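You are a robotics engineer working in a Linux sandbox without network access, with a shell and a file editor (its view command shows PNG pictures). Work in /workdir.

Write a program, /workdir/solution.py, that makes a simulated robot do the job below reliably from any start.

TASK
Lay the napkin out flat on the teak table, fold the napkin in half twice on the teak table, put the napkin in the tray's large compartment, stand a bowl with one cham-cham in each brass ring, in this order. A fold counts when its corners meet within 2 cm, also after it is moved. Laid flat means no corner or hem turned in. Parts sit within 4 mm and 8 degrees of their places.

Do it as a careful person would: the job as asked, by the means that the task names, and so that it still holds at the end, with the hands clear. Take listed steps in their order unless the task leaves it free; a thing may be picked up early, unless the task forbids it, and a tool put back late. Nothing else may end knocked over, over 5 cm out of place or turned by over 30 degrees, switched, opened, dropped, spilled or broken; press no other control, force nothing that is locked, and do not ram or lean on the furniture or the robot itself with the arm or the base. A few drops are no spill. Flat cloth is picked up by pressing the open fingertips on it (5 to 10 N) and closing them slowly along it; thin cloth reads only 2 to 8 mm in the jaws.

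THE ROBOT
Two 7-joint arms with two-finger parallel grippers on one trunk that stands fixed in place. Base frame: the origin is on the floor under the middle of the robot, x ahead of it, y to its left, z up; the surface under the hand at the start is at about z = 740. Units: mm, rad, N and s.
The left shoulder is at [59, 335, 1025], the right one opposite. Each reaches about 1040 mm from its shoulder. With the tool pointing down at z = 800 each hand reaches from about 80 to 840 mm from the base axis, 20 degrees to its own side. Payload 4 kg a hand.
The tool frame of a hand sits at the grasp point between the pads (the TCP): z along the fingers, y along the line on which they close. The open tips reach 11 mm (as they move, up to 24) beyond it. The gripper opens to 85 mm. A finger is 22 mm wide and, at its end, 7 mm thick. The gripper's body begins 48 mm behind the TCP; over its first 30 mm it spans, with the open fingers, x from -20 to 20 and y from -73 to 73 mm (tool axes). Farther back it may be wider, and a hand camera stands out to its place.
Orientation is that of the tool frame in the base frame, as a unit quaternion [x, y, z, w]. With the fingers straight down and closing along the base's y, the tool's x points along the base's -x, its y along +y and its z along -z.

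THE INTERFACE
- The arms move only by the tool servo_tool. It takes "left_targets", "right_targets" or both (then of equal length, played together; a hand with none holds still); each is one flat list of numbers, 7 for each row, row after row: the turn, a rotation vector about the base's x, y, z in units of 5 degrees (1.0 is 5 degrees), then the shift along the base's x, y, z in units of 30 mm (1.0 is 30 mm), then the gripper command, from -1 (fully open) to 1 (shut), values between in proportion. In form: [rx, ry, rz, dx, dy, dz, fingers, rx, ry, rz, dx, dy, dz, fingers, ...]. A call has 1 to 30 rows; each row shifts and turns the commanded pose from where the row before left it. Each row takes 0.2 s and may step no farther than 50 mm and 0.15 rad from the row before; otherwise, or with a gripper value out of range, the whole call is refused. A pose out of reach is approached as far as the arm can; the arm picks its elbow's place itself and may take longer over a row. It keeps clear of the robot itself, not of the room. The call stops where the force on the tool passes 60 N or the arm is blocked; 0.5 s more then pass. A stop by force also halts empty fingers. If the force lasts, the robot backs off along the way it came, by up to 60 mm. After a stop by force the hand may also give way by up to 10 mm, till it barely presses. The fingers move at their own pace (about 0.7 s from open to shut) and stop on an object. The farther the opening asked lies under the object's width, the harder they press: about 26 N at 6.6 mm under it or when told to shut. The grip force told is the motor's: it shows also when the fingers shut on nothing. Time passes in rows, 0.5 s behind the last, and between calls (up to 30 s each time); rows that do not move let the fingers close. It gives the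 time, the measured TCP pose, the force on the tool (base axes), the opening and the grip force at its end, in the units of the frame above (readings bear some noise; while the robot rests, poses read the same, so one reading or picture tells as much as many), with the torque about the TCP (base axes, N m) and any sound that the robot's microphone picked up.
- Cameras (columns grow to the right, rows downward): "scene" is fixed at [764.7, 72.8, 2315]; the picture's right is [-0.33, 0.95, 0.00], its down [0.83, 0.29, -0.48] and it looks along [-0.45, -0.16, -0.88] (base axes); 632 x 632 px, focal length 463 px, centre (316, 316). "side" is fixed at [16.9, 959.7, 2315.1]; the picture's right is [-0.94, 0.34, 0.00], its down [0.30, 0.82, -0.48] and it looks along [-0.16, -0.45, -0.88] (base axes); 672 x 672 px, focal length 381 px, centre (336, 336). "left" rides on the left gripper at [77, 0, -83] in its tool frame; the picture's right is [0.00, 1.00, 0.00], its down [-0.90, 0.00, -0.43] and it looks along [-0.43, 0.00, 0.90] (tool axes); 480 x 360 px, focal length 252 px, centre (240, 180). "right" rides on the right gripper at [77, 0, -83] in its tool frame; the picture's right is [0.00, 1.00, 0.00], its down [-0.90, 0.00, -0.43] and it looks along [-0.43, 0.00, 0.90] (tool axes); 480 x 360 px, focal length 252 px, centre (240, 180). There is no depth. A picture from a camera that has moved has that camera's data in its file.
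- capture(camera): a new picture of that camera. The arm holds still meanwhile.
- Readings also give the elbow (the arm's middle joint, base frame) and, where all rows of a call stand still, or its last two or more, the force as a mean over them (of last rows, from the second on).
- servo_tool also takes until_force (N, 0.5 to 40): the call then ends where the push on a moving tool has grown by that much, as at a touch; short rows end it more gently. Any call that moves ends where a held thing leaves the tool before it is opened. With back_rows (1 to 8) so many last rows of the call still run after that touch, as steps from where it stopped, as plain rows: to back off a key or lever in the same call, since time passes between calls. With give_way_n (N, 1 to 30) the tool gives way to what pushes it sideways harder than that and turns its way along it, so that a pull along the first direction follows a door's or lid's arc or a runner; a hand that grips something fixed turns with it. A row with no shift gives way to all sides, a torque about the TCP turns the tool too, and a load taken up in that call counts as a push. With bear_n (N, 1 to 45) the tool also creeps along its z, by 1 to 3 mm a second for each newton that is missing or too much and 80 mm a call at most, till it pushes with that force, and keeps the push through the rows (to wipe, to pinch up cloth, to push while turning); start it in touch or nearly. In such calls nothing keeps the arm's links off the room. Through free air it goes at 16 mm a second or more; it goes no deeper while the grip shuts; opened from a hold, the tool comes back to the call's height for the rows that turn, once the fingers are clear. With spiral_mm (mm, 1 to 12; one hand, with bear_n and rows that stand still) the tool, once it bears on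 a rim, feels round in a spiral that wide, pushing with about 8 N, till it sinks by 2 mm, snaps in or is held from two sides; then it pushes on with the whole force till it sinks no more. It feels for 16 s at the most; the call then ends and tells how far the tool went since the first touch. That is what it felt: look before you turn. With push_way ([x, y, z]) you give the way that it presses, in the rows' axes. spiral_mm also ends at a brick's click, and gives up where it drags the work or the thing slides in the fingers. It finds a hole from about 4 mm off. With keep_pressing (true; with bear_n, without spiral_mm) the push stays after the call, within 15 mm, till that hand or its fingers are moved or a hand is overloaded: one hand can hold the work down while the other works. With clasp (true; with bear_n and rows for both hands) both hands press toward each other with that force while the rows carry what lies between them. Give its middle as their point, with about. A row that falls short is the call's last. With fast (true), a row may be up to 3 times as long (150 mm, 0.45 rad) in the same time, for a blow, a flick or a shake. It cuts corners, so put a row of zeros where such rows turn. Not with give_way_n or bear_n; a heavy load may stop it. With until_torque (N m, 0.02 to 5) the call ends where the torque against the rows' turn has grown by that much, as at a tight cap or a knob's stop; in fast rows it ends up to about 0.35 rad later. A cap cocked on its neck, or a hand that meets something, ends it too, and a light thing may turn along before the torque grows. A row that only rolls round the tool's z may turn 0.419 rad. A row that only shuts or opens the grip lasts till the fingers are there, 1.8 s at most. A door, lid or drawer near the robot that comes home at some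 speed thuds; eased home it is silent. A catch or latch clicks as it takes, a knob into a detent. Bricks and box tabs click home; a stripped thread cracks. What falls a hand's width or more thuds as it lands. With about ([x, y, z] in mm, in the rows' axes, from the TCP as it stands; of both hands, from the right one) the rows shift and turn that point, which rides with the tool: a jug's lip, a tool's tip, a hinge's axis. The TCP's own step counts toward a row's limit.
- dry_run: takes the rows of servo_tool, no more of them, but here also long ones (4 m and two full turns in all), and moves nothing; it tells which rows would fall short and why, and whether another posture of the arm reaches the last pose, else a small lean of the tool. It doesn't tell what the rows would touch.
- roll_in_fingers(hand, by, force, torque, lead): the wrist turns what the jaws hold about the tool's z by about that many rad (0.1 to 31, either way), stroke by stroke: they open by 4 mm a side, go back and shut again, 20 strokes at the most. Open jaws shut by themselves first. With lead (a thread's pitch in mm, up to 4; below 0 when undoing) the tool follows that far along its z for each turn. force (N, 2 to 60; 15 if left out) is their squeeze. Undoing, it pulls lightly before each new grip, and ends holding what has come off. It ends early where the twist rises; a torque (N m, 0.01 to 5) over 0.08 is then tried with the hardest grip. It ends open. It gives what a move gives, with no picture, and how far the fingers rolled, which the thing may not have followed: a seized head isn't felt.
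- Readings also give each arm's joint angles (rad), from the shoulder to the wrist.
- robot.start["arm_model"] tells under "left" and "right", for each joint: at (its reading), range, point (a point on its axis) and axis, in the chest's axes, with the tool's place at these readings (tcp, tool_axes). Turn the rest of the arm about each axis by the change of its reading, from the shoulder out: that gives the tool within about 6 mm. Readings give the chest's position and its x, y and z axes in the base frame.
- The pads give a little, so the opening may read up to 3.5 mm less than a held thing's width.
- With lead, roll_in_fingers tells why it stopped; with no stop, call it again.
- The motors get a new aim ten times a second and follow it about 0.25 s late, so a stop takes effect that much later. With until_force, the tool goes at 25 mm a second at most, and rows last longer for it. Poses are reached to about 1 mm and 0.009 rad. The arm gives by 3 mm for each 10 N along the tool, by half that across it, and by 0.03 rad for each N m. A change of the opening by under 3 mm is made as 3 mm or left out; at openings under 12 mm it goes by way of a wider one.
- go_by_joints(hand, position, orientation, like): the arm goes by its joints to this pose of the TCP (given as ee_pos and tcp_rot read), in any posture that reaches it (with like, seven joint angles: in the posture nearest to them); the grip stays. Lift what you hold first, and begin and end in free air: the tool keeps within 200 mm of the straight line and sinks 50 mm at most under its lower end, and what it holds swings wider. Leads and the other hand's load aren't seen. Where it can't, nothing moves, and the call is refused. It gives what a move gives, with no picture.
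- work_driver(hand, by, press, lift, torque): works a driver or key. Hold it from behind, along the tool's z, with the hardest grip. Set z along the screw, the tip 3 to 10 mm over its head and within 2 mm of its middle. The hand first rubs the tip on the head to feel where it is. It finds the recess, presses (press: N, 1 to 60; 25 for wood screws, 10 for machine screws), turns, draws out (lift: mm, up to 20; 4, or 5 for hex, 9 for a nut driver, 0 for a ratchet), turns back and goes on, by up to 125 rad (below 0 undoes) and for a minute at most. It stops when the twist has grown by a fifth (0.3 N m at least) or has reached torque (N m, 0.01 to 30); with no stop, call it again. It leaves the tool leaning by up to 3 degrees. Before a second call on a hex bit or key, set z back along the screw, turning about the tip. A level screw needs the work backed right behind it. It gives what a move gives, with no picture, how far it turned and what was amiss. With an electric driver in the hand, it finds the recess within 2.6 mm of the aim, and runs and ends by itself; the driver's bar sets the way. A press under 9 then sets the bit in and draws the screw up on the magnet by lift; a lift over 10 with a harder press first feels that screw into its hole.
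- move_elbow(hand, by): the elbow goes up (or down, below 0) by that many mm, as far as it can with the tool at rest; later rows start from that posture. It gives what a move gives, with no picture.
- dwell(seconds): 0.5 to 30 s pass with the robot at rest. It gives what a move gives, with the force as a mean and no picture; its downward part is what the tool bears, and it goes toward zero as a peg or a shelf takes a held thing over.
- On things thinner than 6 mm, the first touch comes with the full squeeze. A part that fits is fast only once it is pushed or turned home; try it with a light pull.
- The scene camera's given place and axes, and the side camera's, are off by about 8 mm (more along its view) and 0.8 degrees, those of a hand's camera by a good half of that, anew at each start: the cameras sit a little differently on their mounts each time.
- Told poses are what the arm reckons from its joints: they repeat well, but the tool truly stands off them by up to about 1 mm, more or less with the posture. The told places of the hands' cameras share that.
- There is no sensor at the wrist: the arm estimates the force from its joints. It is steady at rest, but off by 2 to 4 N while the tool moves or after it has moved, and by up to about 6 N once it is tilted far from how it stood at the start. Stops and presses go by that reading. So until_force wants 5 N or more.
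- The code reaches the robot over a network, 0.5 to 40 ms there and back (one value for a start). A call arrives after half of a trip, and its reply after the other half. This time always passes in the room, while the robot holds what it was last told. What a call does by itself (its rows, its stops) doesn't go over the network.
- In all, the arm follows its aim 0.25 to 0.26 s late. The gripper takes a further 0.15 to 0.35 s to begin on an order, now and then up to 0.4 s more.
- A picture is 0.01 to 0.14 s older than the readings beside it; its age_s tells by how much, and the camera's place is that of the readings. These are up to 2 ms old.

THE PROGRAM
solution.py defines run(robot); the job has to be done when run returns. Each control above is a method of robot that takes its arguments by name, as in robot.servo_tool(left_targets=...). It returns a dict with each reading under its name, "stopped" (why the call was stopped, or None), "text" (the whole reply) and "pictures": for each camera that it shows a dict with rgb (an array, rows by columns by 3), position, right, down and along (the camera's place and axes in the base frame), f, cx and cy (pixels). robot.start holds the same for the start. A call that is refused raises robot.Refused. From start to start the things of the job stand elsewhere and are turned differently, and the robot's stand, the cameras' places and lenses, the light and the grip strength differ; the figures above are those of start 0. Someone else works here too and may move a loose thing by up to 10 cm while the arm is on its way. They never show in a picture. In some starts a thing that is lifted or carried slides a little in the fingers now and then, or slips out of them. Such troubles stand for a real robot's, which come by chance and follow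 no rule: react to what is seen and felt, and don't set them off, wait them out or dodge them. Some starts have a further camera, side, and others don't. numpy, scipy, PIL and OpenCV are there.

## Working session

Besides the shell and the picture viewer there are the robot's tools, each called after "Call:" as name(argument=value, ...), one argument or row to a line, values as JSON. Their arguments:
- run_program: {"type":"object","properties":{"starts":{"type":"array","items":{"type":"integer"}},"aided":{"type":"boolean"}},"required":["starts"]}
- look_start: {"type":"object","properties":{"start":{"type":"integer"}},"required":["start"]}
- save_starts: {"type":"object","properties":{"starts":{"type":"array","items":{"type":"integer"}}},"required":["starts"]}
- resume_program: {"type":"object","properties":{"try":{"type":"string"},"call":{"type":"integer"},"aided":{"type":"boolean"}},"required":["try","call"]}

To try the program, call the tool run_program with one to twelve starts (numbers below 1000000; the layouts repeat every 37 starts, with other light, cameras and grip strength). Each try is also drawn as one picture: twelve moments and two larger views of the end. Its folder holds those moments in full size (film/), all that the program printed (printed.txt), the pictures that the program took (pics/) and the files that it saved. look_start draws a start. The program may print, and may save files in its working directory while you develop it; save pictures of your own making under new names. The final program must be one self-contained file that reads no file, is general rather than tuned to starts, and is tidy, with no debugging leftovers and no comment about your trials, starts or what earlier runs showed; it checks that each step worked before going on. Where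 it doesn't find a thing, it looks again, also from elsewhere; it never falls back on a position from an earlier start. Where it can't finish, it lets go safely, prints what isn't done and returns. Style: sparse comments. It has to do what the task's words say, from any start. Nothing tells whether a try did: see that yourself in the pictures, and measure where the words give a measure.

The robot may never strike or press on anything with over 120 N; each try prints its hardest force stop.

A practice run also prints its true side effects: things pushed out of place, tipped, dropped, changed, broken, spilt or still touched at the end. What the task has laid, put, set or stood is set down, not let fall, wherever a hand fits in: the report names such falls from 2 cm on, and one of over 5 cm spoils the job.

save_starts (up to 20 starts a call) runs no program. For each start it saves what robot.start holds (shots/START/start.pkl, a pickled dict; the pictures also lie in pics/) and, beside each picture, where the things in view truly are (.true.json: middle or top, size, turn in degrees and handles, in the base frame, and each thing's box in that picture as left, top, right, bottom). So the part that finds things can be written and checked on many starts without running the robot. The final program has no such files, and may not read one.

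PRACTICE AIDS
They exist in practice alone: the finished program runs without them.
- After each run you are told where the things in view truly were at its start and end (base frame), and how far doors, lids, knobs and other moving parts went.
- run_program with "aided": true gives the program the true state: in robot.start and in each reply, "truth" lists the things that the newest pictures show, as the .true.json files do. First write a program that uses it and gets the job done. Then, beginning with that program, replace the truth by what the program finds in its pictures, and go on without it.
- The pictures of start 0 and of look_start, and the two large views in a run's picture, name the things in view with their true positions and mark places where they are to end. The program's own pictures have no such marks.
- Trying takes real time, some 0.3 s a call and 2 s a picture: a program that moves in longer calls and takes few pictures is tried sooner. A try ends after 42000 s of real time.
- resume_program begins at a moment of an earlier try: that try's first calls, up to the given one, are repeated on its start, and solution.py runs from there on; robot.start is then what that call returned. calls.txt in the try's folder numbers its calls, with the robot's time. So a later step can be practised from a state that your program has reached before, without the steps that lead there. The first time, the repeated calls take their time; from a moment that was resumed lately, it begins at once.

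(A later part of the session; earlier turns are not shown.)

```bash
cd /workdir/dev; diff p4_115.py p4.py; cat x50.py; cat x41.py; cat x53.py; cat mk.sh final.sh b.sh
```

```text
522,527c522,529
<     def stow(self, cloth):
<         """Takes hold of the second crease while the other hand pins the free edges, and draws the napkin over the rim."""
<         corners, (crease, across) = cloth.square(self.axes)
<         grip = self.grip('right', corners[:2].mean(0) - 8 * crease + 10 * across, heading(across) - 270, 42, 4 * min(self.misses, 2) * across)
<         pin = self.grip('left', corners[2:].mean(0) + 22 * crease - 25 * across, heading(across) + 180, 70, -12 * across)
<         self.hover({'right': grip, 'left': pin})
---
>     def lift_over(self, cloth):
>         """Lifts the second crease over the rim while the other hand slides the corners along, so that no layer is pulled."""
>         arms, (corners, (crease, across)) = self.arms, cloth.square(self.axes)
>         grip = self.grip('right', corners[:2].mean(0) + 10 * across, heading(across) - 270, 42, 4 * min(self.misses, 2) * across)
>         spot = corners[2:].mean(0) + 30 * crease - 20 * across
>         shifts = np.linspace((0, 0), (self.compartment[0] - grip[0], self.rim[1] + 40 - spot[1]), 6)
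>         pins = [self.grip('left', spot + shift, heading(across) + 180, 0, -12 * across) for shift in shifts]
>         self.hover({'right': grip, 'left': pins[0]})
529,530c531,538
<         pinned = self.press({'left': pin}, 8)
<         self.pinch({'right': grip}, {'right': across})
---
>         sunk = self.press({'left': pins[0]}, 6)['left'][2] - pins[0][2]
>         self.pinch({'right': grip}, {'right': across}, slant=0.15 * across)
>         held, self.scene.napkin = changed(arms.pose['right'], 3 * across, CLOTH + 36), self.rim
>         arms.move(*({'left': changed(pin, z=pin[2] + sunk), 'right': leaned('right', changed(held, shift)), 'step': 12}
>                     for pin, shift in zip(pins, shifts)))
>         hold, end = by_corners(0, ['right']), arms.pose['right'][:2] - (0, 3)
>         arms.move(hold.at(end, 16, step=10), dict(hold.at(end, 16, 24), rows=2), {}, {}, hold.at(end - (0, 10), 20, 24, step=8),
>                   hold.at(end - (0, 30), 24, 24, step=8), hold.at(end - (0, 30), 70, 24))
532,538c540,546
<             self.arms.move(raised(pinned, 30))
<         self.arms.move(raised(pinned, 60), {'left': leaned('left', changed(pin, 120 * across, CLEAR))})
<         self.scene.napkin, self.axes = self.compartment, np.diag([np.sign(crease[0]), 1])
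<         hold, end = by_corners(0, ['right']), self.compartment - (8, 72) @ self.axes
<         self.arms.move(hold.at((end[0], self.rim[1]), 42, step=12), hold.at(end + (0, 40), 36, step=16), hold.at(end, 14, step=10))
<         self.arms.move(dict(hold.at(end, 14, 24), rows=2), {}, {}, hold.at(end - (0, 8), 22, 24, step=8),
<                        hold.at(end - (0, 22), 28, 24, step=8), hold.at(end - (0, 22), 70, 24))
---
>             arms.move(raised({'left': pins[-1]}, 30))
>         arms.move(raised({'left': pins[-1]}, 60), {'left': leaned('left', changed(pins[0], z=CLEAR))})
> 
>     def stow(self, cloth):
>         """Takes the next step into the compartment."""
>         beyond = self.rim[1] - cloth.square(self.axes)[0][:2, 1].mean()
>         (self.make_room if beyond > 45 else self.lift_over if abs(beyond + 47) < 20 else self.align)(cloth)
545c553
<         for _ in range(3):
---
>         for _ in range(4):
579c587
<         cloth = self.advance(self.stow, cloth, lambda cloth: cloth.quartered() and not inside(self.scene.tray, cloth.centre), self.stowed)
---
>         cloth = self.advance(self.stow, cloth, Cloth.draped, self.stowed)
VARIANTS = [(0, 3, 62, 20), (0, 2.5, 78, 28)]
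def stow(self, cloth):
    off, lean, width, inset = VARIANTS[(RUN - 118) % len(VARIANTS)]; log('VAR', off, lean, width, inset)
    corners, (crease, across) = cloth.square(self.axes)
    grip = self.grip('right', corners[:2].mean(0) + off * crease + inset * across, heading(across) - 270, width, lean * across)
    pin = self.grip('left', corners[2:].mean(0) + 22 * crease - 15 * across, heading(across) + 180, 70, -16 * across)
    self.hover({'right': grip, 'left': pin})
    grip = self.inset('right', grip, inset * across)
    pinned = self.press({'left': pin}, 8)
    self.pinch({'right': grip}, {'right': across})
    with contextlib.suppress(Trouble):
        self.arms.move(raised(pinned, 30))
    self.arms.move(raised(pinned, 60), {'left': leaned('left', changed(pin, 120 * across, CLEAR))})
    say(self, 'unpinned'); self.arms.look('right')
    self.scene.napkin, self.axes = self.compartment, np.diag([np.sign(crease[0]), 1])
    hold, end = by_corners(0, ['right']), self.compartment - (-off, 88 - inset - width / 2) @ self.axes
    self.arms.move(hold.at((end[0], self.rim[1]), 42, step=12)); say(self, 'at rim')
    self.arms.move(hold.at(end + (0, 30), 36, step=16), hold.at(end, 12, step=10)); say(self, 'dragged'); self.arms.look('right')
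    self.arms.move(dict(hold.at(end - (0, 25), 12, 50), rows=4), {}, {}); self.arms.look('right')
    self.arms.move(hold.at(end - (0, 25), 70, 50)); self.arms.look('right')
Folder.stow = stow; traced(Folder, 'stow')
def trial(robot):
    scene, folder = resumed(robot)
    wrap(robot)
    cloth = scene.look_at_napkin()
    folder.attempt(folder.stow, cloth)
def true_corners(robot):
    rep = robot.r.capture(camera='left'); D['calls'] += 1
    t = [t for t in rep.get('truth', []) if t['name'] == 'napkin']
    return np.array(t[0]['own_corners'], float) if t else np.full((4, 3), 0.0)
def rel(K, axes):
    K = K[D['order']]; uv = ((K[:, :2] - K[2, :2]) @ axes.T).round().astype(int)
    return 'max %d  A %s B %s D %s z %s' % (max(meet(K)), uv[0], uv[1], uv[3], (K[:, 2] - 740).round().astype(int))
def say(s, what):
    K = true_corners(D['robot']); log('STAGE', what, rel(K, s.axes), 'C', K[D['order'][2]][:2].round().astype(int), 'w', [D['arms'].width(h) for h in HANDS])
traced(Folder, 'align', 'inset', 'open_ear', 'lift_over', 'make_room')
LIMIT, SERVE, ONCE, PEEK = 520, False, False, False
def wrap(robot):
    D['robot'] = robot
    last = lambda: np.array(D['truth']['napkin'][0]['own_corners'], float)
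    _p, _l, _g, _pl = Folder.pinch, Folder.landing, Folder.let_pleats_go, Folder.plough
    def pinch(s, grips, *a, **k):
        _p(s, grips, *a, **k)
        if D['step'] == 'lift_over': say(s, 'stow held')
        if D['step'] in ('stow', 'fold_second') and PEEK: [s.arms.look(h) for h in grips]
    def landing(s, hold, end, along, sides):
        r = _l(s, hold, end, along, sides); say(s, 'aim %s %.1f' % ((r[1] - end).round(), heading(r[2]) - heading(along))); return r
    def go(s, *a):
        say(s, 'placed'); _g(s, *a); say(s, 'freed')
        if PEEK: [s.arms.look(h) for h in HANDS]
    def plough(s, *a):
        
        if PEEK and D['step'] == 'open_ear': [s.arms.look(h) for h in a[0][0]]
        _pl(s, *a)
        if D['step'] == 'fold_second': say(s, 'ploughed')
        if PEEK: [s.arms.look(h) for h in a[0][0]]
    Folder.pinch, Folder.landing, Folder.let_pleats_go, Folder.plough = pinch, landing, go, plough
    _a = Folder.attempt
    def attempt(s, step, cloth):
        name = step.__name__
        if D['t'] > LIMIT and name == 'open_up': raise Trouble('enough')
        if name == 'fold_first': K0, Q0, sh = last(), cloth.quadrangle(), cloth.shear()
        cloth = _a(s, step, cloth)
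        if name == 'fold_first':
            D['order'] = [int(np.argmin(np.linalg.norm(K0[:, :2] - Q0[i], axis=1))) for i in ((0, 3, 2, 1) if s.axes[0, 1] > 0 else (3, 0, 1, 2))]
            log('ORDER', D['order'], 'shear', round(sh))
        rect = np.sort(cv2.minAreaRect(cloth.outline.astype('f'))[1]).round().astype(int)
        if name == 'fold_first':
            K = last()[D['order']]; f = lambda d: np.append(s.axes @ d[:2], d[2]).round().astype(int)
            log('RESULT strip', 'u', int(s.axes[0, 1]), 'B-A', f(K[1] - K[0]), 'C-D', f(K[2] - K[3]), 'len', round(norm(K[1] - K[2])), round(norm(K[0] - K[3])), 'rect', rect, 'skew', round(cloth.skew()), 'C', K[2])
        if name in ('fold_second', 'align', 'smooth', 'stow', 'make_room', 'centre', 'draw_top'):
            axes = cloth.square(s.axes)[1]
            log('RESULT', name[-6:], rel(last(), axes), 'short', cloth.shortfall(s.axes).round().astype(int), 'rect', rect, 'v', round(heading(axes[1])), 'Av', round(-np.min([p[1] for p in cloth.about_top(s.axes) if abs(p[0] + 30) < 15], initial=0)), *(['off', (np.array(D['truth']['napkin'][0]['centre'][:2]) - s.compartment).round().astype(int)] if name in ('stow', 'centre', 'make_room') else []))
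        return cloth
    Folder.attempt = attempt
    _fs = Folder.fold_and_stow
    def fs(s):
        if D['t'] > LIMIT or D.get('once'): raise Trouble('enough')
        D['once'] = ONCE
        _fs(s)
    Folder.fold_and_stow = fs
    if not SERVE: Server.serve = lambda s: None
def trial(robot):
    wrap(robot); _run(robot)
def trial(robot):
    scene, folder = resumed(robot)
    wrap(robot)
    cloth = folder.advance(folder.stow, scene.look_at_napkin(), Cloth.draped, folder.stowed)
#!/bin/bash
cd /workdir; cat dev/p1.py dev/p2.py dev/p3.py dev/p4.py dev/tail.py "$@" > solution.py; python3 -m py_compile solution.py && wc -l solution.py
#!/bin/bash
cd /workdir; cat dev/p1.py dev/p2.py dev/p3.py dev/p4.py > solution.py; python3 -m py_compile solution.py && wc -l solution.py; python3 -m pyflakes solution.py 2>/dev/null
#!/bin/bash
cd /workdir; for d in runs/$1_*; do echo "== ${d##*start} $(grep -c '> spread' $d/log.txt) spreads $(grep -h ORDER $d/log.txt | tr -d ' ' | tr '\n' ' ')"; grep -hE "${2:-RESULT|TROUB|Error}" $d/log.txt | sed 's/^ *//; s/RESULT //; s/STAGE /  /; s/  */ /g; s/\[ /[/g' | cut -c1-140 | head -${3:-12}; done
```

```bash
cd /workdir/dev; sed -n '/^class Cloth/,/^class Scene/p' p1.py
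```

```text
class Cloth:
    """The napkin as it lies in a plan."""

    def __init__(self, plan, allowed):
        self.plan = plan
        pale = plan.seen & allowed & (plan.red > -0.2) & (plan.light > 2.6)
        pink = plan.red - plan.yellow
        stripes = pale & (pink > 0.03) & (plan.woody < 0.35)
        weight = pale & (plan.red > -0.05) & (pink > -0.3)
        pink = np.maximum(pink - plan.blur(pink * weight, 9) / (plan.blur(weight, 9) + 1e-3), 0) * weight
        stripes &= plan.blur(pink, 1.3) > 0.09
        core = plan.shape(pale & (plan.woody < 0.3), cv2.MORPH_OPEN, 4)
        core = largest(core, stripes & plan.shape(core, cv2.MORPH_OPEN, 14))
        if (core & stripes).sum() * plan.scale ** 2 < 300:
            raise Trouble('the napkin is not in view')
        around = plan.shape(stripes & core, cv2.MORPH_DILATE, 5)
        white = np.median(plan.woody[around])
        self.mask = self.grow(around & (plan.woody < white + 0.07) & (plan.red > white - 0.1), ~pale, white)
        self.pink = plan.blur(np.minimum(pink, 0.14) * self.mask, 1.5)
        self.area = self.mask.sum() * plan.scale ** 2
        if self.area < 0.06 * NAPKIN ** 2:
            raise Trouble('the napkin is not in view')
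        self.centre = plan.xy[self.mask].mean(0)
        self.whole = not (plan.shape(self.mask, cv2.MORPH_DILATE, 4) & ~np.pad(plan.seen[1:-1, 1:-1], 1)).any()
        self.outline = self.trace()
        self.corners = self.find_corners()

    def grow(self, seeds, barred, white):
        """Floods from the stripes and from plain wood and tray, so that glare beside the cloth is left out."""
        plan = self.plan
        plain = (plan.woody > white + 0.23) | (plan.red < white - 0.2)
        markers = np.where(barred | plan.shape(plain, cv2.MORPH_ERODE, 2), 1, 2 * seeds)
        relief = np.dstack([250 * plan.woody + 60, 70 * np.log(plan.blur(plan.rgb[..., 2], 1) + 4) - 150, 0 * plan.woody])
        flooded = cv2.watershed(np.clip(relief, 0, 255).astype(np.uint8), markers.astype(np.int32))
        mask = plan.blur(np.select([flooded == 2, flooded < 0], [1, 0.5]), 1.2) > 0.5
        return ndimage.binary_fill_holes(largest(plan.shape(mask, cv2.MORPH_OPEN, 2), seeds))

    def trace(self):
        """The outline, counterclockwise, a point for each millimetre."""
        contour = max(cv2.findContours(self.mask.astype(np.uint8), cv2.RETR_EXTERNAL, cv2.CHAIN_APPROX_NONE)[0], key=len)
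        points = self.plan.origin + self.plan.scale * contour[:, 0, ::-1]
        if cv2.contourArea(points.astype(np.float32), oriented=True) < 0:
            points = points[::-1]
        points = ndimage.gaussian_filter1d(points, 1.0, axis=0, mode='wrap')
        run = np.r_[0, np.cumsum(np.linalg.norm(np.diff(points, axis=0), axis=1))]
        return np.column_stack([np.interp(np.arange(0, run[-1]), run, column) for column in points.T])

    def find_corners(self):
        outline = self.outline
        ahead, back = np.roll(outline, -14, 0) - outline, np.roll(outline, 14, 0) - outline
        inner = np.degrees(np.arctan2(back[:, 1], back[:, 0]) - np.arctan2(ahead[:, 1], ahead[:, 0])) % 360
        tips = list(np.flatnonzero((inner < 140) & (inner == ndimage.minimum_filter1d(inner, 25, mode='wrap'))))
        for farthest in np.argmax(outline @ way(np.arange(45, 360, 90)), 0):
            if all(norm(outline[farthest] - outline[tip]) > 40 for tip in tips):
                tips.append(farthest)
        corners = []
        for index in tips:
            arms = [np.take(outline, index + sign * np.arange(5, 26), 0, mode='wrap') for sign in (1, -1)]
            ways = [unit(arm[10:].mean(0) - arm[:11].mean(0)) for arm in arms]
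            normals = np.array([left_of(w) for w in ways])
            place = np.linalg.lstsq(normals, [n @ arm.mean(0) for n, arm in zip(normals, arms)], rcond=None)[0]
            corner = Corner(index, place if norm(place - outline[index]) < 7 else outline[index], *ways)
            self.judge(corner)
            corners.append(corner)
        return corners

    def judge(self, corner):
        """Compares the outline with a right angle, and the stripes with those of a true corner."""
        sides = np.array([way(heading(corner.inward) + turn) for turn in (-45, 45)])
        grid = np.moveaxis(np.mgrid[-13:28:2, -13:28:2], 0, -1)
        cloth, quadrant = self.plan.at(self.mask, corner.place + grid @ sides), (grid > 0).all(-1)
        weight = np.exp(-np.linalg.norm(grid, axis=-1) / 15)
        corner.square = 1 - (weight * abs(cloth - quadrant)).sum() / (weight * quadrant).sum()
        sides = np.array([way(heading(corner.inward) + turn * np.clip(corner.angle, 76, 104)) for turn in (-0.5, 0.5)])
        grid = np.moveaxis(np.mgrid[4:52:2, 4:52:2], 0, -1)
        seen = (self.plan.at(self.pink, corner.place + grid @ sides) + 1e-6 * grid[..., 0]).ravel()
        corner.pattern = max(np.corrcoef(seen, np.exp(-0.5 * ((grid - stripes) / 4) ** 2).sum(-1).ravel())[0, 1]
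                             for stripes in itertools.product(FIRST_STRIPE + np.array([-4, -1, 2, 5]), repeat=2))

    def quadrangle(self):
        """The corners near right, far right, far left and near left, by lines fitted to the sides."""
        box = cv2.boxPoints(cv2.minAreaRect(self.outline.astype(np.float32)))
        if cv2.contourArea(box, oriented=True) < 0:
            box = box[::-1]
        box = np.roll(box, -np.argmax((np.roll(box, -1, 0) - box)[:, 0] / np.linalg.norm(np.roll(box, -1, 0) - box, axis=1)), 0)
        sides = np.roll(box, -1, 0) - box
        gaps = np.array([(self.outline - start) @ left_of(unit(side)) for start, side in zip(box, sides)])
        lines = []
        for k in range(4):
            points = self.outline[np.argmin(gaps, 0) == k]
            line = cv2.fitLine(points.astype(np.float32), cv2.DIST_HUBER, 0, 0.01, 0.01).ravel()
            lines.append((left_of(line[:2]), left_of(line[:2]) @ line[2:]))
        return np.array([np.linalg.lstsq([lines[k - 1][0], lines[k][0]], [lines[k - 1][1], lines[k][1]], rcond=None)[0]
                         for k in range(4)])

    def measures(self, short, long, spare):
        """Whether the napkin fills a rectangle of this size and stands out by no more than so much."""
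        sides = np.sort(cv2.minAreaRect(self.outline.astype(np.float32))[1]) - (short, long)
        return self.whole and sides.min() > -10 and sides.max() < spare and self.area > 0.92 * short * long

    def length(self):
        return 2 * cv2.minEnclosingCircle(self.outline.astype(np.float32))[1]

    def halved(self):
        return self.measures(NAPKIN / 2, NAPKIN + 9, 12)

    def quartered(self):
        return self.measures(NAPKIN / 2, NAPKIN / 2, 30)

    def draped(self):
        """Whether it is quartered, though it may look shorter for lying across a rim."""
        return self.measures(NAPKIN / 2 - 16, NAPKIN / 2, 40)

    def square(self, roughly):
        """For the twice folded napkin: its corners from its old centre along the second crease and on, and its axes from there."""
        corners = self.quadrangle()
        corners = corners[np.argmax(corners @ roughly.T @ [(-1, 1, 1, -1), (-1, -1, 1, 1)], 0)]
        crease = unit(corners[1:3].sum(0) - corners[::3].sum(0))
        return corners, np.array([crease, np.sign(np.linalg.det(roughly)) * left_of(crease)])

    def about_top(self, roughly):
        """The outline in those axes from the top layer's free corner, which its crossing stripes give away."""
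        corners, axes = self.square(roughly)
        crossings = corners[2] + np.moveaxis(np.mgrid[-66:-12, -72:-12], 0, -1).reshape(-1, 2) @ axes
        guesses = []
        for turn in range(-15, 10, 3):
            ways = np.array([way(turn), way(turn + 90)]) @ axes
            arms = [self.plan.at(self.pink, crossings[:, None] + np.outer(np.arange(-50, 24, 2), w)).mean(1) for w in ways]
            score = arms[0] * arms[1]
            guesses.append((score.max(), *(crossings[np.argmax(score)] + FIRST_STRIPE * ways.sum(0))))
        return (self.outline - max(guesses)[1:]) @ axes.T

    def shortfall(self, roughly):
        """How far the layers below stand out beyond the top layer's free corner."""
        outline = self.about_top(roughly)
        return np.array([np.max(outline[abs(outline[:, 1 - k]) < 28, k], initial=0) for k in (0, 1)])

    def tips(self):
        return [min(self.corners, key=lambda tip: norm(tip.place - corner)) for corner in self.quadrangle()]

    def shear(self):
        """How much longer the diagonal from the near right corner is than the other."""
        places = [tip.place for tip in self.tips()]
        return norm(places[0] - places[2]) - norm(places[1] - places[3])

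    def skew(self):
        corners = self.quadrangle()
        return heading(corners[1:3].sum(0) - corners[::3].sum(0))

    def ears(self, spread=0.93):
        """For each turned-in corner of the spread napkin: the middle of its fold, and the way to where the corner belongs."""
        ears = []
        for corner in self.quadrangle() if self.area > spread * NAPKIN ** 2 else ():
            fold = self.outline[np.argmin(np.linalg.norm(self.outline - corner, axis=1))]
            if 7 < norm(corner - fold) < 60 and not min(self.corners, key=lambda tip: norm(tip.place - corner)).open:
                ears.append((fold, corner - fold))
        return ears

    def lies_flat(self):
        tips = self.tips()
        sides = np.array([norm(tips[k].place - tips[k - 1].place) for k in range(4)])
        return (self.whole and self.area > 0.98 * NAPKIN ** 2 and abs(sides - NAPKIN - 1).max() < 15
                and abs(self.shear()) < 26 and all(tip.open for tip in tips))
```

```bash
cd /workdir; dev/b.sh 115 'RESULT (second|align|smooth|stow|centre|e_room)|STAGE stow|TROUB' 22
```

```text
== 1001 2 spreads ORDER[0,3,2,1]shear10 
second max 48 A [10 -13] B [-13 -45] D [0 -11] z [3 11 3 1] short [3 10] rect [165 167] v 1 Av 155
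align max 48 A [10 -14] B [-14 -45] D [0 -11] z [4 11 3 1] short [0 15] rect [166 168] v 86 Av 153
smooth max 41 A [12 -11] B [-13 -37] D [0 -11] z [7 16 3 1] short [1 11] rect [162 168] v 84 Av 151
smooth max 38 A [11 -9] B [-9 -35] D [1 -10] z [12 16 3 1] short [3 9] rect [161 169] v 77 Av 150
 stow held max 42 A [9 -7] B [-11 -40] D [2 -10] z [2 4 1 0] C [487 -104] w [71.1, 3.0]
stow max 35 A [5 -13] B [-16 -29] D [0 -7] z [18 18 8 5] short [1 20] rect [165 166] v 86 Av 145 off [2 -12]
smooth max 31 A [4 -8] B [-13 -26] D [-1 -7] z [16 18 7 5] short [5 13] rect [164 165] v 79 Av 151
smooth max 29 A [4 -7] B [-11 -25] D [-1 -6] z [16 17 6 5] short [4 10] rect [161 164] v 74 Av 150
centre max 29 A [4 -8] B [-11 -25] D [0 -6] z [16 17 7 5] short [4 12] rect [162 167] v 90 Av 151 off [-3 2]
== 1002 8 spreads ORDER[2,1,0,3]shear-2 
TROUBLE the fingers do not hold the cloth
TROUBLE the fingers do not hold the cloth
second max 12 A [-1 -5] B [-4 7] D [-3 1] z [16 17 9 9] short [0 9] rect [160 167] v -6 Av 158
align max 12 A [-1 -5] B [-3 7] D [-2 1] z [16 17 9 9] short [0 5] rect [159 163] v 89 Av 154
 stow held max 13 A [0 -6] B [-3 7] D [-1 1] z [2 1 1 0] C [506 9] w [71.0, 2.0]
stow max 47 A [17 -36] B [-7 4] D [0 1] z [12 17 12 12] short [0 37] rect [172 175] v 92 Av 135 off [-7 0]
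smooth max 42 A [14 -31] B [-7 4] D [-1 1] z [13 19 12 12] short [0 35] rect [172 172] v 99 Av 137
e_room max 41 A [15 -31] B [-6 4] D [0 1] z [13 17 12 12] short [0 33] rect [169 173] v 90 Av 136 off [-2 -7]
smooth max 36 A [13 -26] B [-6 5] D [0 1] z [12 17 12 12] short [0 29] rect [166 172] v 95 Av 137
smooth max 34 A [12 -23] B [-7 5] D [-1 0] z [13 20 14 13] short [0 26] rect [170 171] v 102 Av 140
e_room max 35 A [12 -25] B [-6 5] D [-1 1] z [12 18 13 12] short [0 26] rect [163 171] v 90 Av 137 off [-2 -9]
smooth max 34 A [12 -24] B [-6 5] D [0 1] z [12 18 13 12] short [0 25] rect [164 170] v 96 Av 139
centre max 33 A [11 -24] B [-6 4] D [-1 1] z [12 18 13 12] short [0 27] rect [164 170] v 91 Av 137 off [1 0]
== 1005 7 spreads ORDER[2,1,0,3]shear-15 
second max 41 A [5 -35] B [3 -5] D [-16 -20] z [21 4 1 0] short [0 22] rect [164 168] v 0 Av 146
align max 40 A [5 -34] B [3 -4] D [-15 -20] z [21 4 1 0] short [0 20] rect [164 165] v 89 Av 144
smooth max 30 A [-1 -20] B [3 -5] D [-15 -21] z [23 4 1 0] short [4 4] rect [165 165] v 98 Av 158
 stow held max 26 A [-1 -17] B [3 -2] D [-13 -21] z [4 3 1 0] C [659 -115] w [70.3, 2.0]
stow max 78 A [37 -69] B [2 -1] D [-1 -1] z [14 7 5 5] short [55 43] rect [176 194] v 90 Av 131 off [-2 2]
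== 1009 2 spreads ORDER[2,3,0,1]shear-4 
second max 14 A [-6 -12] B [2 -4] D [-6 -4] z [5 6 2 1] short [3 4] rect [158 165] v -8 Av 158
align max 14 A [-8 -11] B [0 -3] D [-6 -3] z [5 5 2 1] short [1 6] rect [154 163] v 89 Av 148
 stow held max 14 A [-8 -11] B [1 -3] D [-5 -3] z [2 4 1 0] C [553 -35] w [70.7, 1.8]
stow max 36 A [7 -35] B [-2 -1] D [-5 -3] z [7 10 6 5] short [0 32] rect [163 172] v 93 Av 130 off [-3 1]
smooth max 32 A [8 -31] B [-2 -1] D [-4 -3] z [7 10 6 5] short [0 26] rect [159 171] v 95 Av 133
smooth max 26 A [5 -25] B [-2 0] D [-4 -3] z [7 10 6 5] short [0 19] rect [157 169] v 96 Av 138
smooth max 22 A [3 -21] B [-2 0] D [-4 -2] z [7 10 6 5] short [0 16] rect [156 167] v 98 Av 139
e_room max 22 A [3 -21] B [-2 0] D [-5 -2] z [7 10 6 5] short [0 15] rect [156 166] v 91 Av 139 off [1 -11]
smooth max 21 A [2 -21] B [-3 -1] D [-5 -3] z [7 10 6 5] short [0 15] rect [155 166] v 91 Av 139
centre max 21 A [3 -21] B [-2 -1] D [-4 -3] z [7 10 6 5] short [0 15] rect [156 166] v 90 Av 138 off [3 3]
== 1010 3 spreads ORDER[0,3,2,1]shear10 
second max 19 A [7 -13] B [8 -6] D [-1 -6] z [13 11 1 1] short [5 14] rect [166 168] v 2 Av 149
align max 18 A [7 -12] B [9 -5] D [0 -6] z [12 10 1 1] short [4 15] rect [166 167] v 89 Av 149
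smooth max 16 A [5 -7] B [9 -4] D [-1 -6] z [14 11 1 1] short [8 7] rect [166 167] v 81 Av 155
 stow held max 11 A [6 -6] B [10 -3] D [0 -7] z [3 1 1 0] C [570 -60] w [70.8, 1.5]
stow max 37 A [17 -31] B [6 -2] D [0 -3] z [14 16 5 5] short [2 35] rect [172 175] v 87 Av 133 off [7 4]
e_room max 37 A [18 -31] B [6 -1] D [0 -2] z [14 15 5 5] short [2 34] rect [172 175] v 90 Av 134 off [6 -9]
smooth max 30 A [16 -24] B [6 -1] D [1 -2] z [14 15 5 5] short [5 28] rect [171 174] v 83 Av 140
e_room max 31 A [16 -25] B [6 -2] D [0 -3] z [14 15 5 5] short [2 30] rect [164 176] v 90 Av 133 off [6 -10]
smooth max 22 A [12 -17] B [6 -2] D [1 -3] z [12 14 5 5] short [5 20] rect [165 171] v 83 Av 141
e_room max 22 A [12 -17] B [6 -2] D [0 -3] z [12 14 5 5] short [4 20] rect [163 172] v 90 Av 141 off [5 -10]
smooth max 17 A [9 -12] B [6 -3] D [0 -4] z [14 13 5 5] short [4 16] rect [165 168] v 84 Av 144
smooth max 17 A [8 -10] B [6 -1] D [0 -3] z [16 17 5 5] short [5 15] rect [165 168] v 77 Av 145
centre max 17 A [8 -11] B [6 -2] D [0 -4] z [15 14 5 5] short [3 16] rect [164 169] v 90 Av 146 off [1 2]
== 1012 1 spreads ORDER[2,3,0,1]shear-18 
second max 151 A [-99 -114] B [-6 1] D [-4 -12] z [4 2 1 1] short [13 0] rect [161 163] v -2 Av 168
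align max 151 A [-99 -114] B [-6 0] D [-4 -12] z [4 2 1 1] short [9 0] rect [157 164] v 88 Av 160
 stow held max 156 A [-103 -116] B [-7 2] D [-4 -12] z [18 1 0 0] C [720 305] w [70.0, 3.6]
stow max 152 A [-80 -129] B [-5 2] D [-1 -10] z [8 6 6 5] short [10 0] rect [163 168] v 98 Av 172 off [-10 -13]
centre max 153 A [-81 -129] B [-5 1] D [-1 -10] z [10 6 6 5] short [8 0] rect [163 168] v 91 Av 170 off [0 0]
== 1019 2 spreads ORDER[2,3,0,1]shear-11 
second max 21 A [1 -14] B [-1 -1] D [-11 -3] z [14 3 2 1] short [0 8] rect [161 164] v -5 Av 152
align max 21 A [1 -14] B [-1 -1] D [-10 -2] z [14 3 2 1] short [0 10] rect [162 165] v 88 Av 150
smooth max 13 A [-1 -3] B [0 -1] D [-10 -4] z [11 3 2 1] short [0 0] rect [159 163] v 92 Av 159
 stow held max 11 A [0 -1] B [1 -1] D [-9 -3] z [4 3 2 0] C [512 -87] w [70.7, 2.5]
stow max 14 A [0 -9] B [0 0] D [-9 -4] z [14 7 6 5] short [0 8] rect [159 164] v 90 Av 149 off [2 -14]
centre max 14 A [0 -10] B [0 0] D [-9 -4] z [14 7 6 5] short [0 7] rect [162 164] v 90 Av 152 off [4 3]
== 1020 2 spreads ORDER[3,0,1,2]shear10 
second max 46 A [-3 -35] B [-5 9] D [-4 11] z [5 9 2 1] short [2 25] rect [161 161] v 1 Av 136
align max 46 A [-3 -35] B [-5 9] D [-4 11] z [5 9 2 1] short [6 5] rect [159 163] v 90 Av 153
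 stow held max 45 A [-4 -34] B [-4 8] D [-4 11] z [4 1 1 0] C [565 -247] w [70.4, 2.8]
stow max 45 A [-7 -34] B [-5 8] D [-4 11] z [9 10 6 6] short [7 7] rect [159 166] v 94 Av 151 off [-1 -14]
centre max 44 A [-7 -33] B [-5 8] D [-3 11] z [9 10 6 6] short [8 6] rect [159 167] v 91 Av 151 off [1 -4]
== 1022 1 spreads ORDER[2,3,0,1]shear-7 
second max 12 A [4 -11] B [3 -1] D [-2 -9] z [3 2 2 1] short [0 2] rect [161 162] v 5 Av 160
align max 13 A [3 -13] B [3 -2] D [-2 -10] z [3 2 2 1] short [0 6] rect [159 165] v 88 Av 153
 stow held max 11 A [4 -10] B [3 -1] D [-1 -9] z [2 2 1 0] C [714 216] w [68.3, 2.6]
stow max 24 A [7 -22] B [1 1] D [-2 -5] z [7 7 6 5] short [0 17] rect [160 169] v 93 Av 143 off [1 -11]
smooth max 23 A [6 -22] B [1 1] D [-3 -5] z [8 7 6 5] short [0 16] rect [160 167] v 97 Av 144
smooth max 20 A [5 -19] B [2 0] D [-2 -6] z [7 7 6 5] short [0 14] rect [160 167] v 102 Av 146
centre max 20 A [5 -19] B [1 0] D [-2 -6] z [7 7 6 5] short [0 14] rect [159 167] v 90 Av 145 off [5 0]
== 1023 3 spreads ORDER[0,3,2,1]shear8 
second max 10 A [-1 -3] B [0 2] D [-6 2] z [9 3 2 2] short [3 9] rect [162 164] v -1 Av 150
align max 10 A [-1 -4] B [0 2] D [-6 2] z [9 3 2 2] short [4 10] rect [162 163] v 87 Av 152
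smooth max 8 A [-3 2] B [0 3] D [-6 3] z [8 3 2 1] short [4 5] rect [162 162] v 82 Av 155
 stow held max 9 A [-4 2] B [0 2] D [-6 1] z [7 6 2 0] C [417 76] w [69.9, 2.3]
stow max 16 A [3 -11] B [1 4] D [-3 2] z [12 7 6 5] short [3 18] rect [161 164] v 91 Av 141 off [-4 -11]
smooth max 9 A [1 -4] B [1 3] D [-3 1] z [11 6 6 5] short [4 12] rect [160 163] v 86 Av 146
centre max 9 A [0 -4] B [1 4] D [-3 2] z [11 6 6 5] short [5 12] rect [161 165] v 89 Av 148 off [-1 0]
== 1031 1 spreads ORDER[2,3,0,1]shear-20 
second max 10 A [-1 -9] B [0 -1] D [-7 -7] z [4 4 1 1] short [0 3] rect [162 164] v -3 Av 159
align max 10 A [-1 -10] B [1 -1] D [-7 -7] z [4 4 2 1] short [0 3] rect [163 163] v 88 Av 159
 stow held max 10 A [-1 -9] B [0 0] D [-7 -6] z [6 5 2 0] C [617 -36] w [69.6, 2.8]
stow max 21 A [1 -21] B [-2 -1] D [-7 -2] z [7 11 6 5] short [0 15] rect [161 174] v 96 Av 145 off [-8 -11]
smooth max 11 A [-5 -9] B [-3 0] D [-7 -2] z [8 7 6 5] short [0 3] rect [159 164] v 100 Av 156
centre max 11 A [-3 -10] B [-2 0] D [-7 -2] z [8 7 6 5] short [0 3] rect [160 164] v 91 Av 155 off [3 -1]
== 999 1 spreads ORDER[2,3,0,1]shear-13 
second max 38 A [8 -37] B [3 -3] D [-5 -10] z [7 4 1 1] short [0 29] rect [164 169] v 0 Av 134
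align max 38 A [7 -37] B [3 -3] D [-5 -9] z [7 4 2 1] short [0 33] rect [166 167] v 90 Av 134
smooth max 11 A [-3 -3] B [3 -2] D [-5 -9] z [8 4 1 1] short [2 0] rect [159 163] v 91 Av 158
 stow held max 11 A [-2 -3] B [4 -2] D [-4 -9] z [4 1 1 0] C [657 -37] w [69.8, 3.7]
stow max 12 A [1 -10] B [3 -1] D [-5 -8] z [11 7 5 5] short [0 9] rect [164 165] v 94 Av 155 off [-2 -18]
centre max 13 A [1 -11] B [3 -2] D [-4 -9] z [12 7 5 5] short [0 9] rect [164 165] v 90 Av 155 off [2 2]
```

```bash
cd /workdir; for r in 116 117 118 119 120 121 122; do dev/b.sh $r 'VAR|RESULT|STAGE|TROUB' 12; done; cat dev/states.py; cat dev/tail.py
```

```text
== 1009 0 spreads 
VAR -8 4.5 42 10
 stow held max 14 A [-8 -11] B [0 -3] D [-6 -3] z [2 4 1 0] C [553 -35] w [70.7, 1.8]
 unpinned max 13 A [-7 -11] B [1 -3] D [-5 -3] z [4 4 2 1] C [552 -33] w [70.3, 1.8]
 at rim max 24 A [-6 -23] B [-6 -4] D [-5 -3] z [4 5 2 1] C [546 -101] w [70.3, 1.8]
 over max 23 A [-4 -15] B [-11 -1] D [-5 0] z [13 30 30 27] C [543 -243] w [70.3, 1.8]
 dragged max 29 A [-5 -29] B [-12 -5] D [-5 -2] z [8 10 6 5] C [544 -259] w [70.3, 1.8]
 back 8 max 28 A [-4 -28] B [-11 -4] D [-4 -2] z [8 9 6 5] C [545 -254] w [70.3, 1.8]
 back 16 max 29 A [-5 -28] B [-12 -4] D [-5 -2] z [8 10 6 5] C [548 -248] w [70.3, 1.8]
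stow max 29 A [-7 -28] B [-12 -4] D [-5 -3] z [8 10 6 5] short [2 22] rect [157 173] v 91 Av 136 off [-3 12]
== 1009 0 spreads 
VAR 10 4.5 42 10
 stow held max 14 A [-8 -11] B [1 -3] D [-5 -3] z [2 4 1 0] C [553 -35] w [70.7, 1.8]
 unpinned max 14 A [-6 -12] B [1 -3] D [-5 -4] z [4 4 2 1] C [551 -30] w [70.3, 1.8]
 at rim max 31 A [5 -31] B [1 -3] D [-5 -3] z [4 4 2 1] C [550 -100] w [70.3, 1.8]
 over max 33 A [7 -28] B [-1 -1] D [-5 -2] z [8 25 24 21] C [556 -245] w [70.3, 1.8]
 dragged max 36 A [7 -35] B [-2 -1] D [-6 -2] z [7 9 6 5] C [554 -263] w [70.3, 1.8]
 back 8 max 36 A [7 -35] B [-2 -2] D [-6 -2] z [7 9 6 5] C [553 -257] w [70.3, 1.8]
 back 16 max 35 A [8 -34] B [-1 -1] D [-5 -2] z [7 9 6 5] C [551 -249] w [70.3, 1.8]
stow max 36 A [7 -35] B [-1 -1] D [-5 -2] z [7 9 6 5] short [0 31] rect [164 170] v 91 Av 132 off [1 13]
== 1009 0 spreads 
VAR 0 3 62 20
 stow held max 13 A [-8 -10] B [1 -3] D [-5 -3] z [3 4 1 0] C [553 -35] w [69.6, 9.1]
 unpinned max 12 A [-7 -9] B [0 -2] D [-6 -3] z [4 3 2 1] C [553 -34] w [69.3, 9.1]
 at rim max 18 A [-2 -18] B [1 -3] D [-5 -3] z [3 4 2 1] C [555 -131] w [69.3, 9.1]
 dragged max 19 A [-1 -19] B [0 -2] D [-5 -1] z [7 8 6 5] C [556 -257] w [69.3, 9.1]
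stow max 19 A [-2 -19] B [-1 -2] D [-6 -1] z [7 8 6 5] short [0 14] rect [154 164] v 90 Av 138 off [1 5]
== 1009 0 spreads 
VAR 0 2.5 78 28
 stow held max 14 A [-8 -11] B [0 -3] D [-6 -3] z [3 5 2 1] C [554 -36] w [69.3, 3.5]
 unpinned max 13 A [-4 -12] B [1 -3] D [-5 -3] z [4 4 2 1] C [553 -32] w [69.3, 3.5]
 at rim max 32 A [3 -32] B [4 -16] D [-5 -2] z [3 5 2 1] C [560 -142] w [69.3, 3.5]
 dragged max 37 A [3 -36] B [3 -18] D [-5 0] z [7 8 9 8] C [562 -249] w [69.3, 3.5]
stow max 38 A [6 -37] B [5 -18] D [-5 0] z [7 9 6 5] short [0 32] rect [163 168] v 87 Av 130 off [5 10]
== 1009 0 spreads 
 stow held max 14 A [-8 -11] B [0 -3] D [-6 -3] z [2 4 1 0] C [554 -35] w [70.7, 2.1]
stow max 24 A [-8 -22] B [-6 -8] D [-4 -1] z [8 9 6 5] short [3 17] rect [156 166] v 96 Av 138 off [-5 -8]
aw_top max 21 A [-4 -21] B [-3 -9] D [-2 -1] z [8 9 6 5] short [3 15] rect [157 167] v 96 Av 139
e_room max 22 A [-5 -21] B [-3 -9] D [-3 -2] z [8 9 6 5] short [4 14] rect [154 167] v 90 Av 139 off [0 -15]
aw_top max 18 A [-11 -14] B [-5 -8] D [-3 -1] z [8 7 6 5] short [8 7] rect [153 168] v 92 Av 143
== 1009 0 spreads 
 stow held max 12 A [-7 -9] B [0 -3] D [-6 -3] z [5 4 2 1] C [553 -35] w [0.0, 2.1]
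 pushed max 12 A [-6 -10] B [1 -3] D [-5 -3] z [4 4 2 1] C [560 -160] w [0.0, 2.1]
 released max 11 A [-6 -9] B [1 -3] D [-5 -3] z [5 4 2 1] C [560 -160] w [0.0, 23.4]
 unpinned max 11 A [-7 -8] B [0 -2] D [-5 -3] z [5 4 2 1] C [560 -160] w [0.0, 0.0]
 pressed max 11 A [-6 -9] B [0 -2] D [-5 -3] z [4 4 2 1] C [560 -160] w [0.0, 0.0]
 slid max 31 A [3 -27] B [1 -6] D [-6 0] z [8 12 23 21] C [553 -247] w [0.0, 0.0]
stow max 31 A [2 -27] B [1 -6] D [-6 0] z [8 12 23 20] short [0 25] rect [160 167] v 89 Av 134 off [0 21]
== 1009 0 spreads 
 stow held max 13 A [-6 -11] B [0 -2] D [-5 -3] z [6 5 2 1] C [553 -35] w [0.0, 2.1]
stow max 10 A [-5 -8] B [0 -2] D [-6 -3] z [4 4 2 1] short [0 4] rect [134 170] v 86 Av 125 off [3 109]
stow max 30 A [-3 -30] B [-9 -7] D [-6 -1] z [8 10 6 5] short [1 25] rect [160 169] v 93 Av 134 off [-2 -13]
STATES = {1009: 'gASVpwMAAAAAAAB9lCiMBGF4ZXOUjBZudW1weS5fY29yZS5tdWx0aWFycmF5lIwMX3JlY29uc3RydWN0lJOUjAVudW1weZSMB25kYXJyYXmUk5RLAIWUQwFilIeUUpQoSwFLAksChpRoBYwFZHR5cGWUk5SMAmY4lImIh5RSlChLA4wBPJROTk5K/////0r/////SwB0lGKJQyBMQiHu///vPwj64o2/WZ88to5+beIlu7xMQiHu///vP5R0lGKMBW9yZGVylF2UKEsCSwNLAEsBZYwHb2Zmc2V0c5R9lCiMBGxlZnSUaARoB0sAhZRoCYeUUpQoSwFLA4WUaBGJQxh5w74gznn3v0O/DMHG7hZACQWwqr24BcCUdJRiaAKMBnNjYWxhcpSTlGgRQwjWP5MSiVxCP5SGlFKUhpSMBXJpZ2h0lGgEaAdLAIWUaAmHlFKUKEsBSwOFlGgRiUMYgpdvA0AqBMBrct02/xkIwN4L8rb2iiZAlHSUYmgiaBFDCOC4Ocl7BkW/lIaUUpSGlHWMBHBvc2WUfZQoaBpoBGgHSwCFlGgJh5RSlChLAUsHhZRoEYlDOAAAAAAAIH5AUK7VCpclQ0BxGS+4i26OQAAAAAAAgFZACXPZv68PxrwAAAAAAAAkwAAAAAAAQFVAlHSUYmgnaARoB0sAhZRoCYeUUpQoSwFLB4WUaBGJQzgAAAAAACB+QMm1WuGy7HDAcRkvuItujkAAAAAAAIBWwAlz2b+vD8a8AAAAAAAAJEAAAAAAAEBVQJR0lGJ1jAV0YWJsZZRoBGgHSwCFlGgJh5RSlChLAUsCSwKGlGgRiUMgAAAAAADAbkAAAAAAAFyAwAAAAAAA0IlAAAAAAAD4ekCUdJRijAR0cmF5lGgEaAdLAIWUaAmHlFKUKEsBSwJLAoaUaBGJQyAAAAAAAFBxQAAAAAAARHzAAAAAAABYgkAAAAAAAEhuwJR0lGKMBXBsYXRllGgEaAdLAIWUaAmHlFKUKEsBSwKFlGgRiUMQAAAAAADQfUAAAAAAANBtQJR0lGKMBWJvd2xzlF2UKGgEaAdLAIWUaAmHlFKUKEsBSwKFlGgRiUMQAAAAAACockAAAAAAACh0QJR0lGJoBGgHSwCFlGgJh5RSlChLAUsChZRoEYlDEAAAAAAAQHRAAAAAAACwaUCUdJRiZYwGbmFwa2lulGgEaAdLAIWUaAmHlFKUKEsBSwKFlGgRiUMQPuDLON69fUAejR9oeiVdwJR0lGJ1Lg=='}
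def resumed(robot):
    import base64
    d = pickle.loads(base64.b64decode(STATES[START]))
    arms = Arms.__new__(Arms); arms.robot, arms.reading, arms.offsets, arms.pose = robot, dict(robot.start), d['offsets'], d['pose']; D['arms'] = arms; arms.drift, arms.wall = {}, d['table'][1, 0] + 5
    scene = Scene(arms)
    for k in ('table', 'tray', 'plate', 'bowls', 'napkin'): setattr(scene, k, d[k])
    folder = Folder(scene, Server(scene)); D['order'] = d.get('order') or ORDERS.get(START)
    folder.axes = np.array([(0., 1), (1, 0)]) if d.get('axes') is None else d['axes']
    return scene, folder
def side_pose(hand, at, direction, distance=300, lean=60):
    d = way(direction); p = pose((0, 0), 0, nearest([direction + 180 + k * 360 for k in (-1, 0, 1)], 180 * SIDE[hand]), OPEN, lean * d)
    tcp, turn = tool_frame(p)
    p[:3] = at - turn.apply(CAMERA_AT + distance * np.array([-0.174, 0, 0.985])) - tcp
    return p
ORDERS = {1009: [2, 3, 0, 1]}


# ======== practice only
import os, pickle, time, traceback, functools
np.set_printoptions(precision=1, suppress=True, linewidth=200)
LOG = open('log.txt', 'w', buffering=1)
RUN, START = int(os.path.basename(os.getcwd()).split('_')[0]), int(os.getcwd().split('start')[-1].split('_')[0])
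D = dict(n=0, depth=0, calls=0, truth={}, step='', t=0, scene=None)
def log(*a): print(' ' * D['depth'] + ' '.join(str(x) for x in a), file=LOG)
def meet(q):
    q = np.array(q); return [round(norm(q[i] - q[j])) for i, j in ((0, 1), (1, 2), (2, 3), (3, 0), (0, 2), (1, 3))]
class Proxy:
    def __init__(s, r): s.r = r; s.start = r.start; s.Refused = r.Refused
    def __getattr__(s, name):
        def call(**kw):
            D['calls'] += 1; rep = getattr(s.r, name)(**kw); D['t'] = rep.get('time', D['t'])
            if name == 'capture':
                h = kw['camera']; f = f"cap_{D['n']:03d}_{h}_{D['step']}.pkl"; D['n'] += 1
                pickle.dump(dict(D['arms'].reading, **rep, offsets=D['arms'].offsets), open(f, 'wb'))
                for t in rep.get('truth', []): D['truth'][t['name']] = [u for u in rep['truth'] if u['name'] == t['name']]
                log(f"#{D['calls']}", f)
            else:
                hs = [h for h in HANDS if h + '_targets' in kw or kw.get('hand') == h]
                odd = [l[:200] for l in rep['text'].split('\n') if 'out of reach' in l or 'sound' in l or 'heard' in l]
                log(f"#{D['calls']}", name[:5], rep['time'], *(f"{h[0]} {np.array(rep[h + '_ee_pos'])} F{np.array(rep[h + '_ft_force'])} w{rep[h + '_grip_width']}/{rep[h + '_grip_force']}" for h in hs), rep['stopped'] or '', odd or '')
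            return rep
        return call
def traced(cls, *names):
    for name in names:
        def wrap(f, name=name):
            @functools.wraps(f)
            def g(s, *a, **k):
                if name in ('spread', 'toss', 'fold_first', 'fold_second', 'stow', 'smooth', 'serve', 'open_ear') and D['scene']:
                    save = dict(axes=getattr(s, 'axes', None), order=D.get('order'), offsets=D['arms'].offsets, pose=D['arms'].pose, **{x: getattr(D['scene'], x) for x in ('table', 'tray', 'plate', 'bowls', 'napkin')})
                    pickle.dump(save, open(f"state_{D['calls']}_{name}.pkl", 'wb'))
                log('>', name, *[x for x in a if isinstance(x, (str, int, float, dict, np.ndarray)) and 'Corner' not in str(x)]); D['depth'] += 1; old = D['step']; D['step'] = name
                try: r = f(s, *a, **k)
                except Trouble as e: log('TROUBLE', e); D['last'] = name + '!'; raise
                finally: D['depth'] -= 1; D['step'] = old
                T = D['truth']
                if name == 'look_at_napkin':
                    log('= cloth', r.centre, 'area %.3f' % (r.area / NAPKIN ** 2), r.whole, 'flat', r.lies_flat(), 'rect', np.sort(cv2.minAreaRect(r.outline.astype('f'))[1]), 'quad', r.quadrangle().round().astype(int).tolist(), [(k.place.round().astype(int).tolist(), round(float(k.square), 2), round(float(k.pattern), 2)) for k in r.corners])
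                    if 'napkin' in T: t = T['napkin'][0]; log('= TRUE', np.array(t['own_corners']).astype(int).tolist(), t['lies_open'], t['top_z'], 'meet', meet(t['own_corners']))
                    D['looks'] = D.get('looks', 0) + 1
                    pickle.dump(dict(rgb=r.plan.rgb.astype('u1'), origin=r.plan.origin, outline=r.outline, corners=[(k.place, k.square, k.pattern) for k in r.corners], truth=T.get('napkin'), after=D.get('last', '') + D.get('tag', '')), open(f"cloth_{D['looks']:02d}.pkl", 'wb'))
                elif name == 'survey':
                    log('= table', s.table.ravel(), 'tray', s.tray.ravel(), 'plate', s.plate, 'bowls', *s.bowls, 'napkin', s.napkin)
                    log('= TRUE', {n: [t['centre'][:2] for t in T.get(n, [])] for n in ('teal tray', 'sweets plate', 'steel katori bowl')})
                elif name == 'find_bowl': log('= bowl', s.scene.bowls[a[1]], r, 'rings', *s.rings, 'TRUE', [t['centre'] for t in T.get('steel katori bowl', [])])
                elif r is not None and name != 'lay_flat': log('=', r)
                if name in ('spread', 'pull_apart', 'toss', 'fold_first', 'fold_second', 'stow', 'smooth', 'open_ear', 'align'): D['last'] = name + (' '.join(map(str, a[1:])) if name == 'spread' else '')
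                return r
            return g
        setattr(cls, name, wrap(getattr(cls, name)))
traced(Scene, 'survey', 'look_at_napkin')
traced(Server, 'find_bowl', 'find_loose_sweet', 'fill', 'move_bowl', 'find_places', 'stand', 'serve', 'push_plate', 'put_back')
traced(Folder, 'centred', 'pinch', 'pull_apart', 'spread', 'toss', 'let_go', 'fold_first', 'fold_second', 'stow', 'smooth')
_arms, _scene = Arms.__init__, Scene.__init__
def _a(s, robot): D['arms'] = s; _arms(s, robot)
def _s(s, arms): D['scene'] = s; _scene(s, arms)
Arms.__init__, Scene.__init__ = _a, _s
_run = run
def run(robot):
    t = time.time()
    try: globals().get('trial', _run)(Proxy(robot))
    except Exception as e: log(traceback.format_exc()); print('EXC', repr(e))
    log('real', round(time.time() - t))
```

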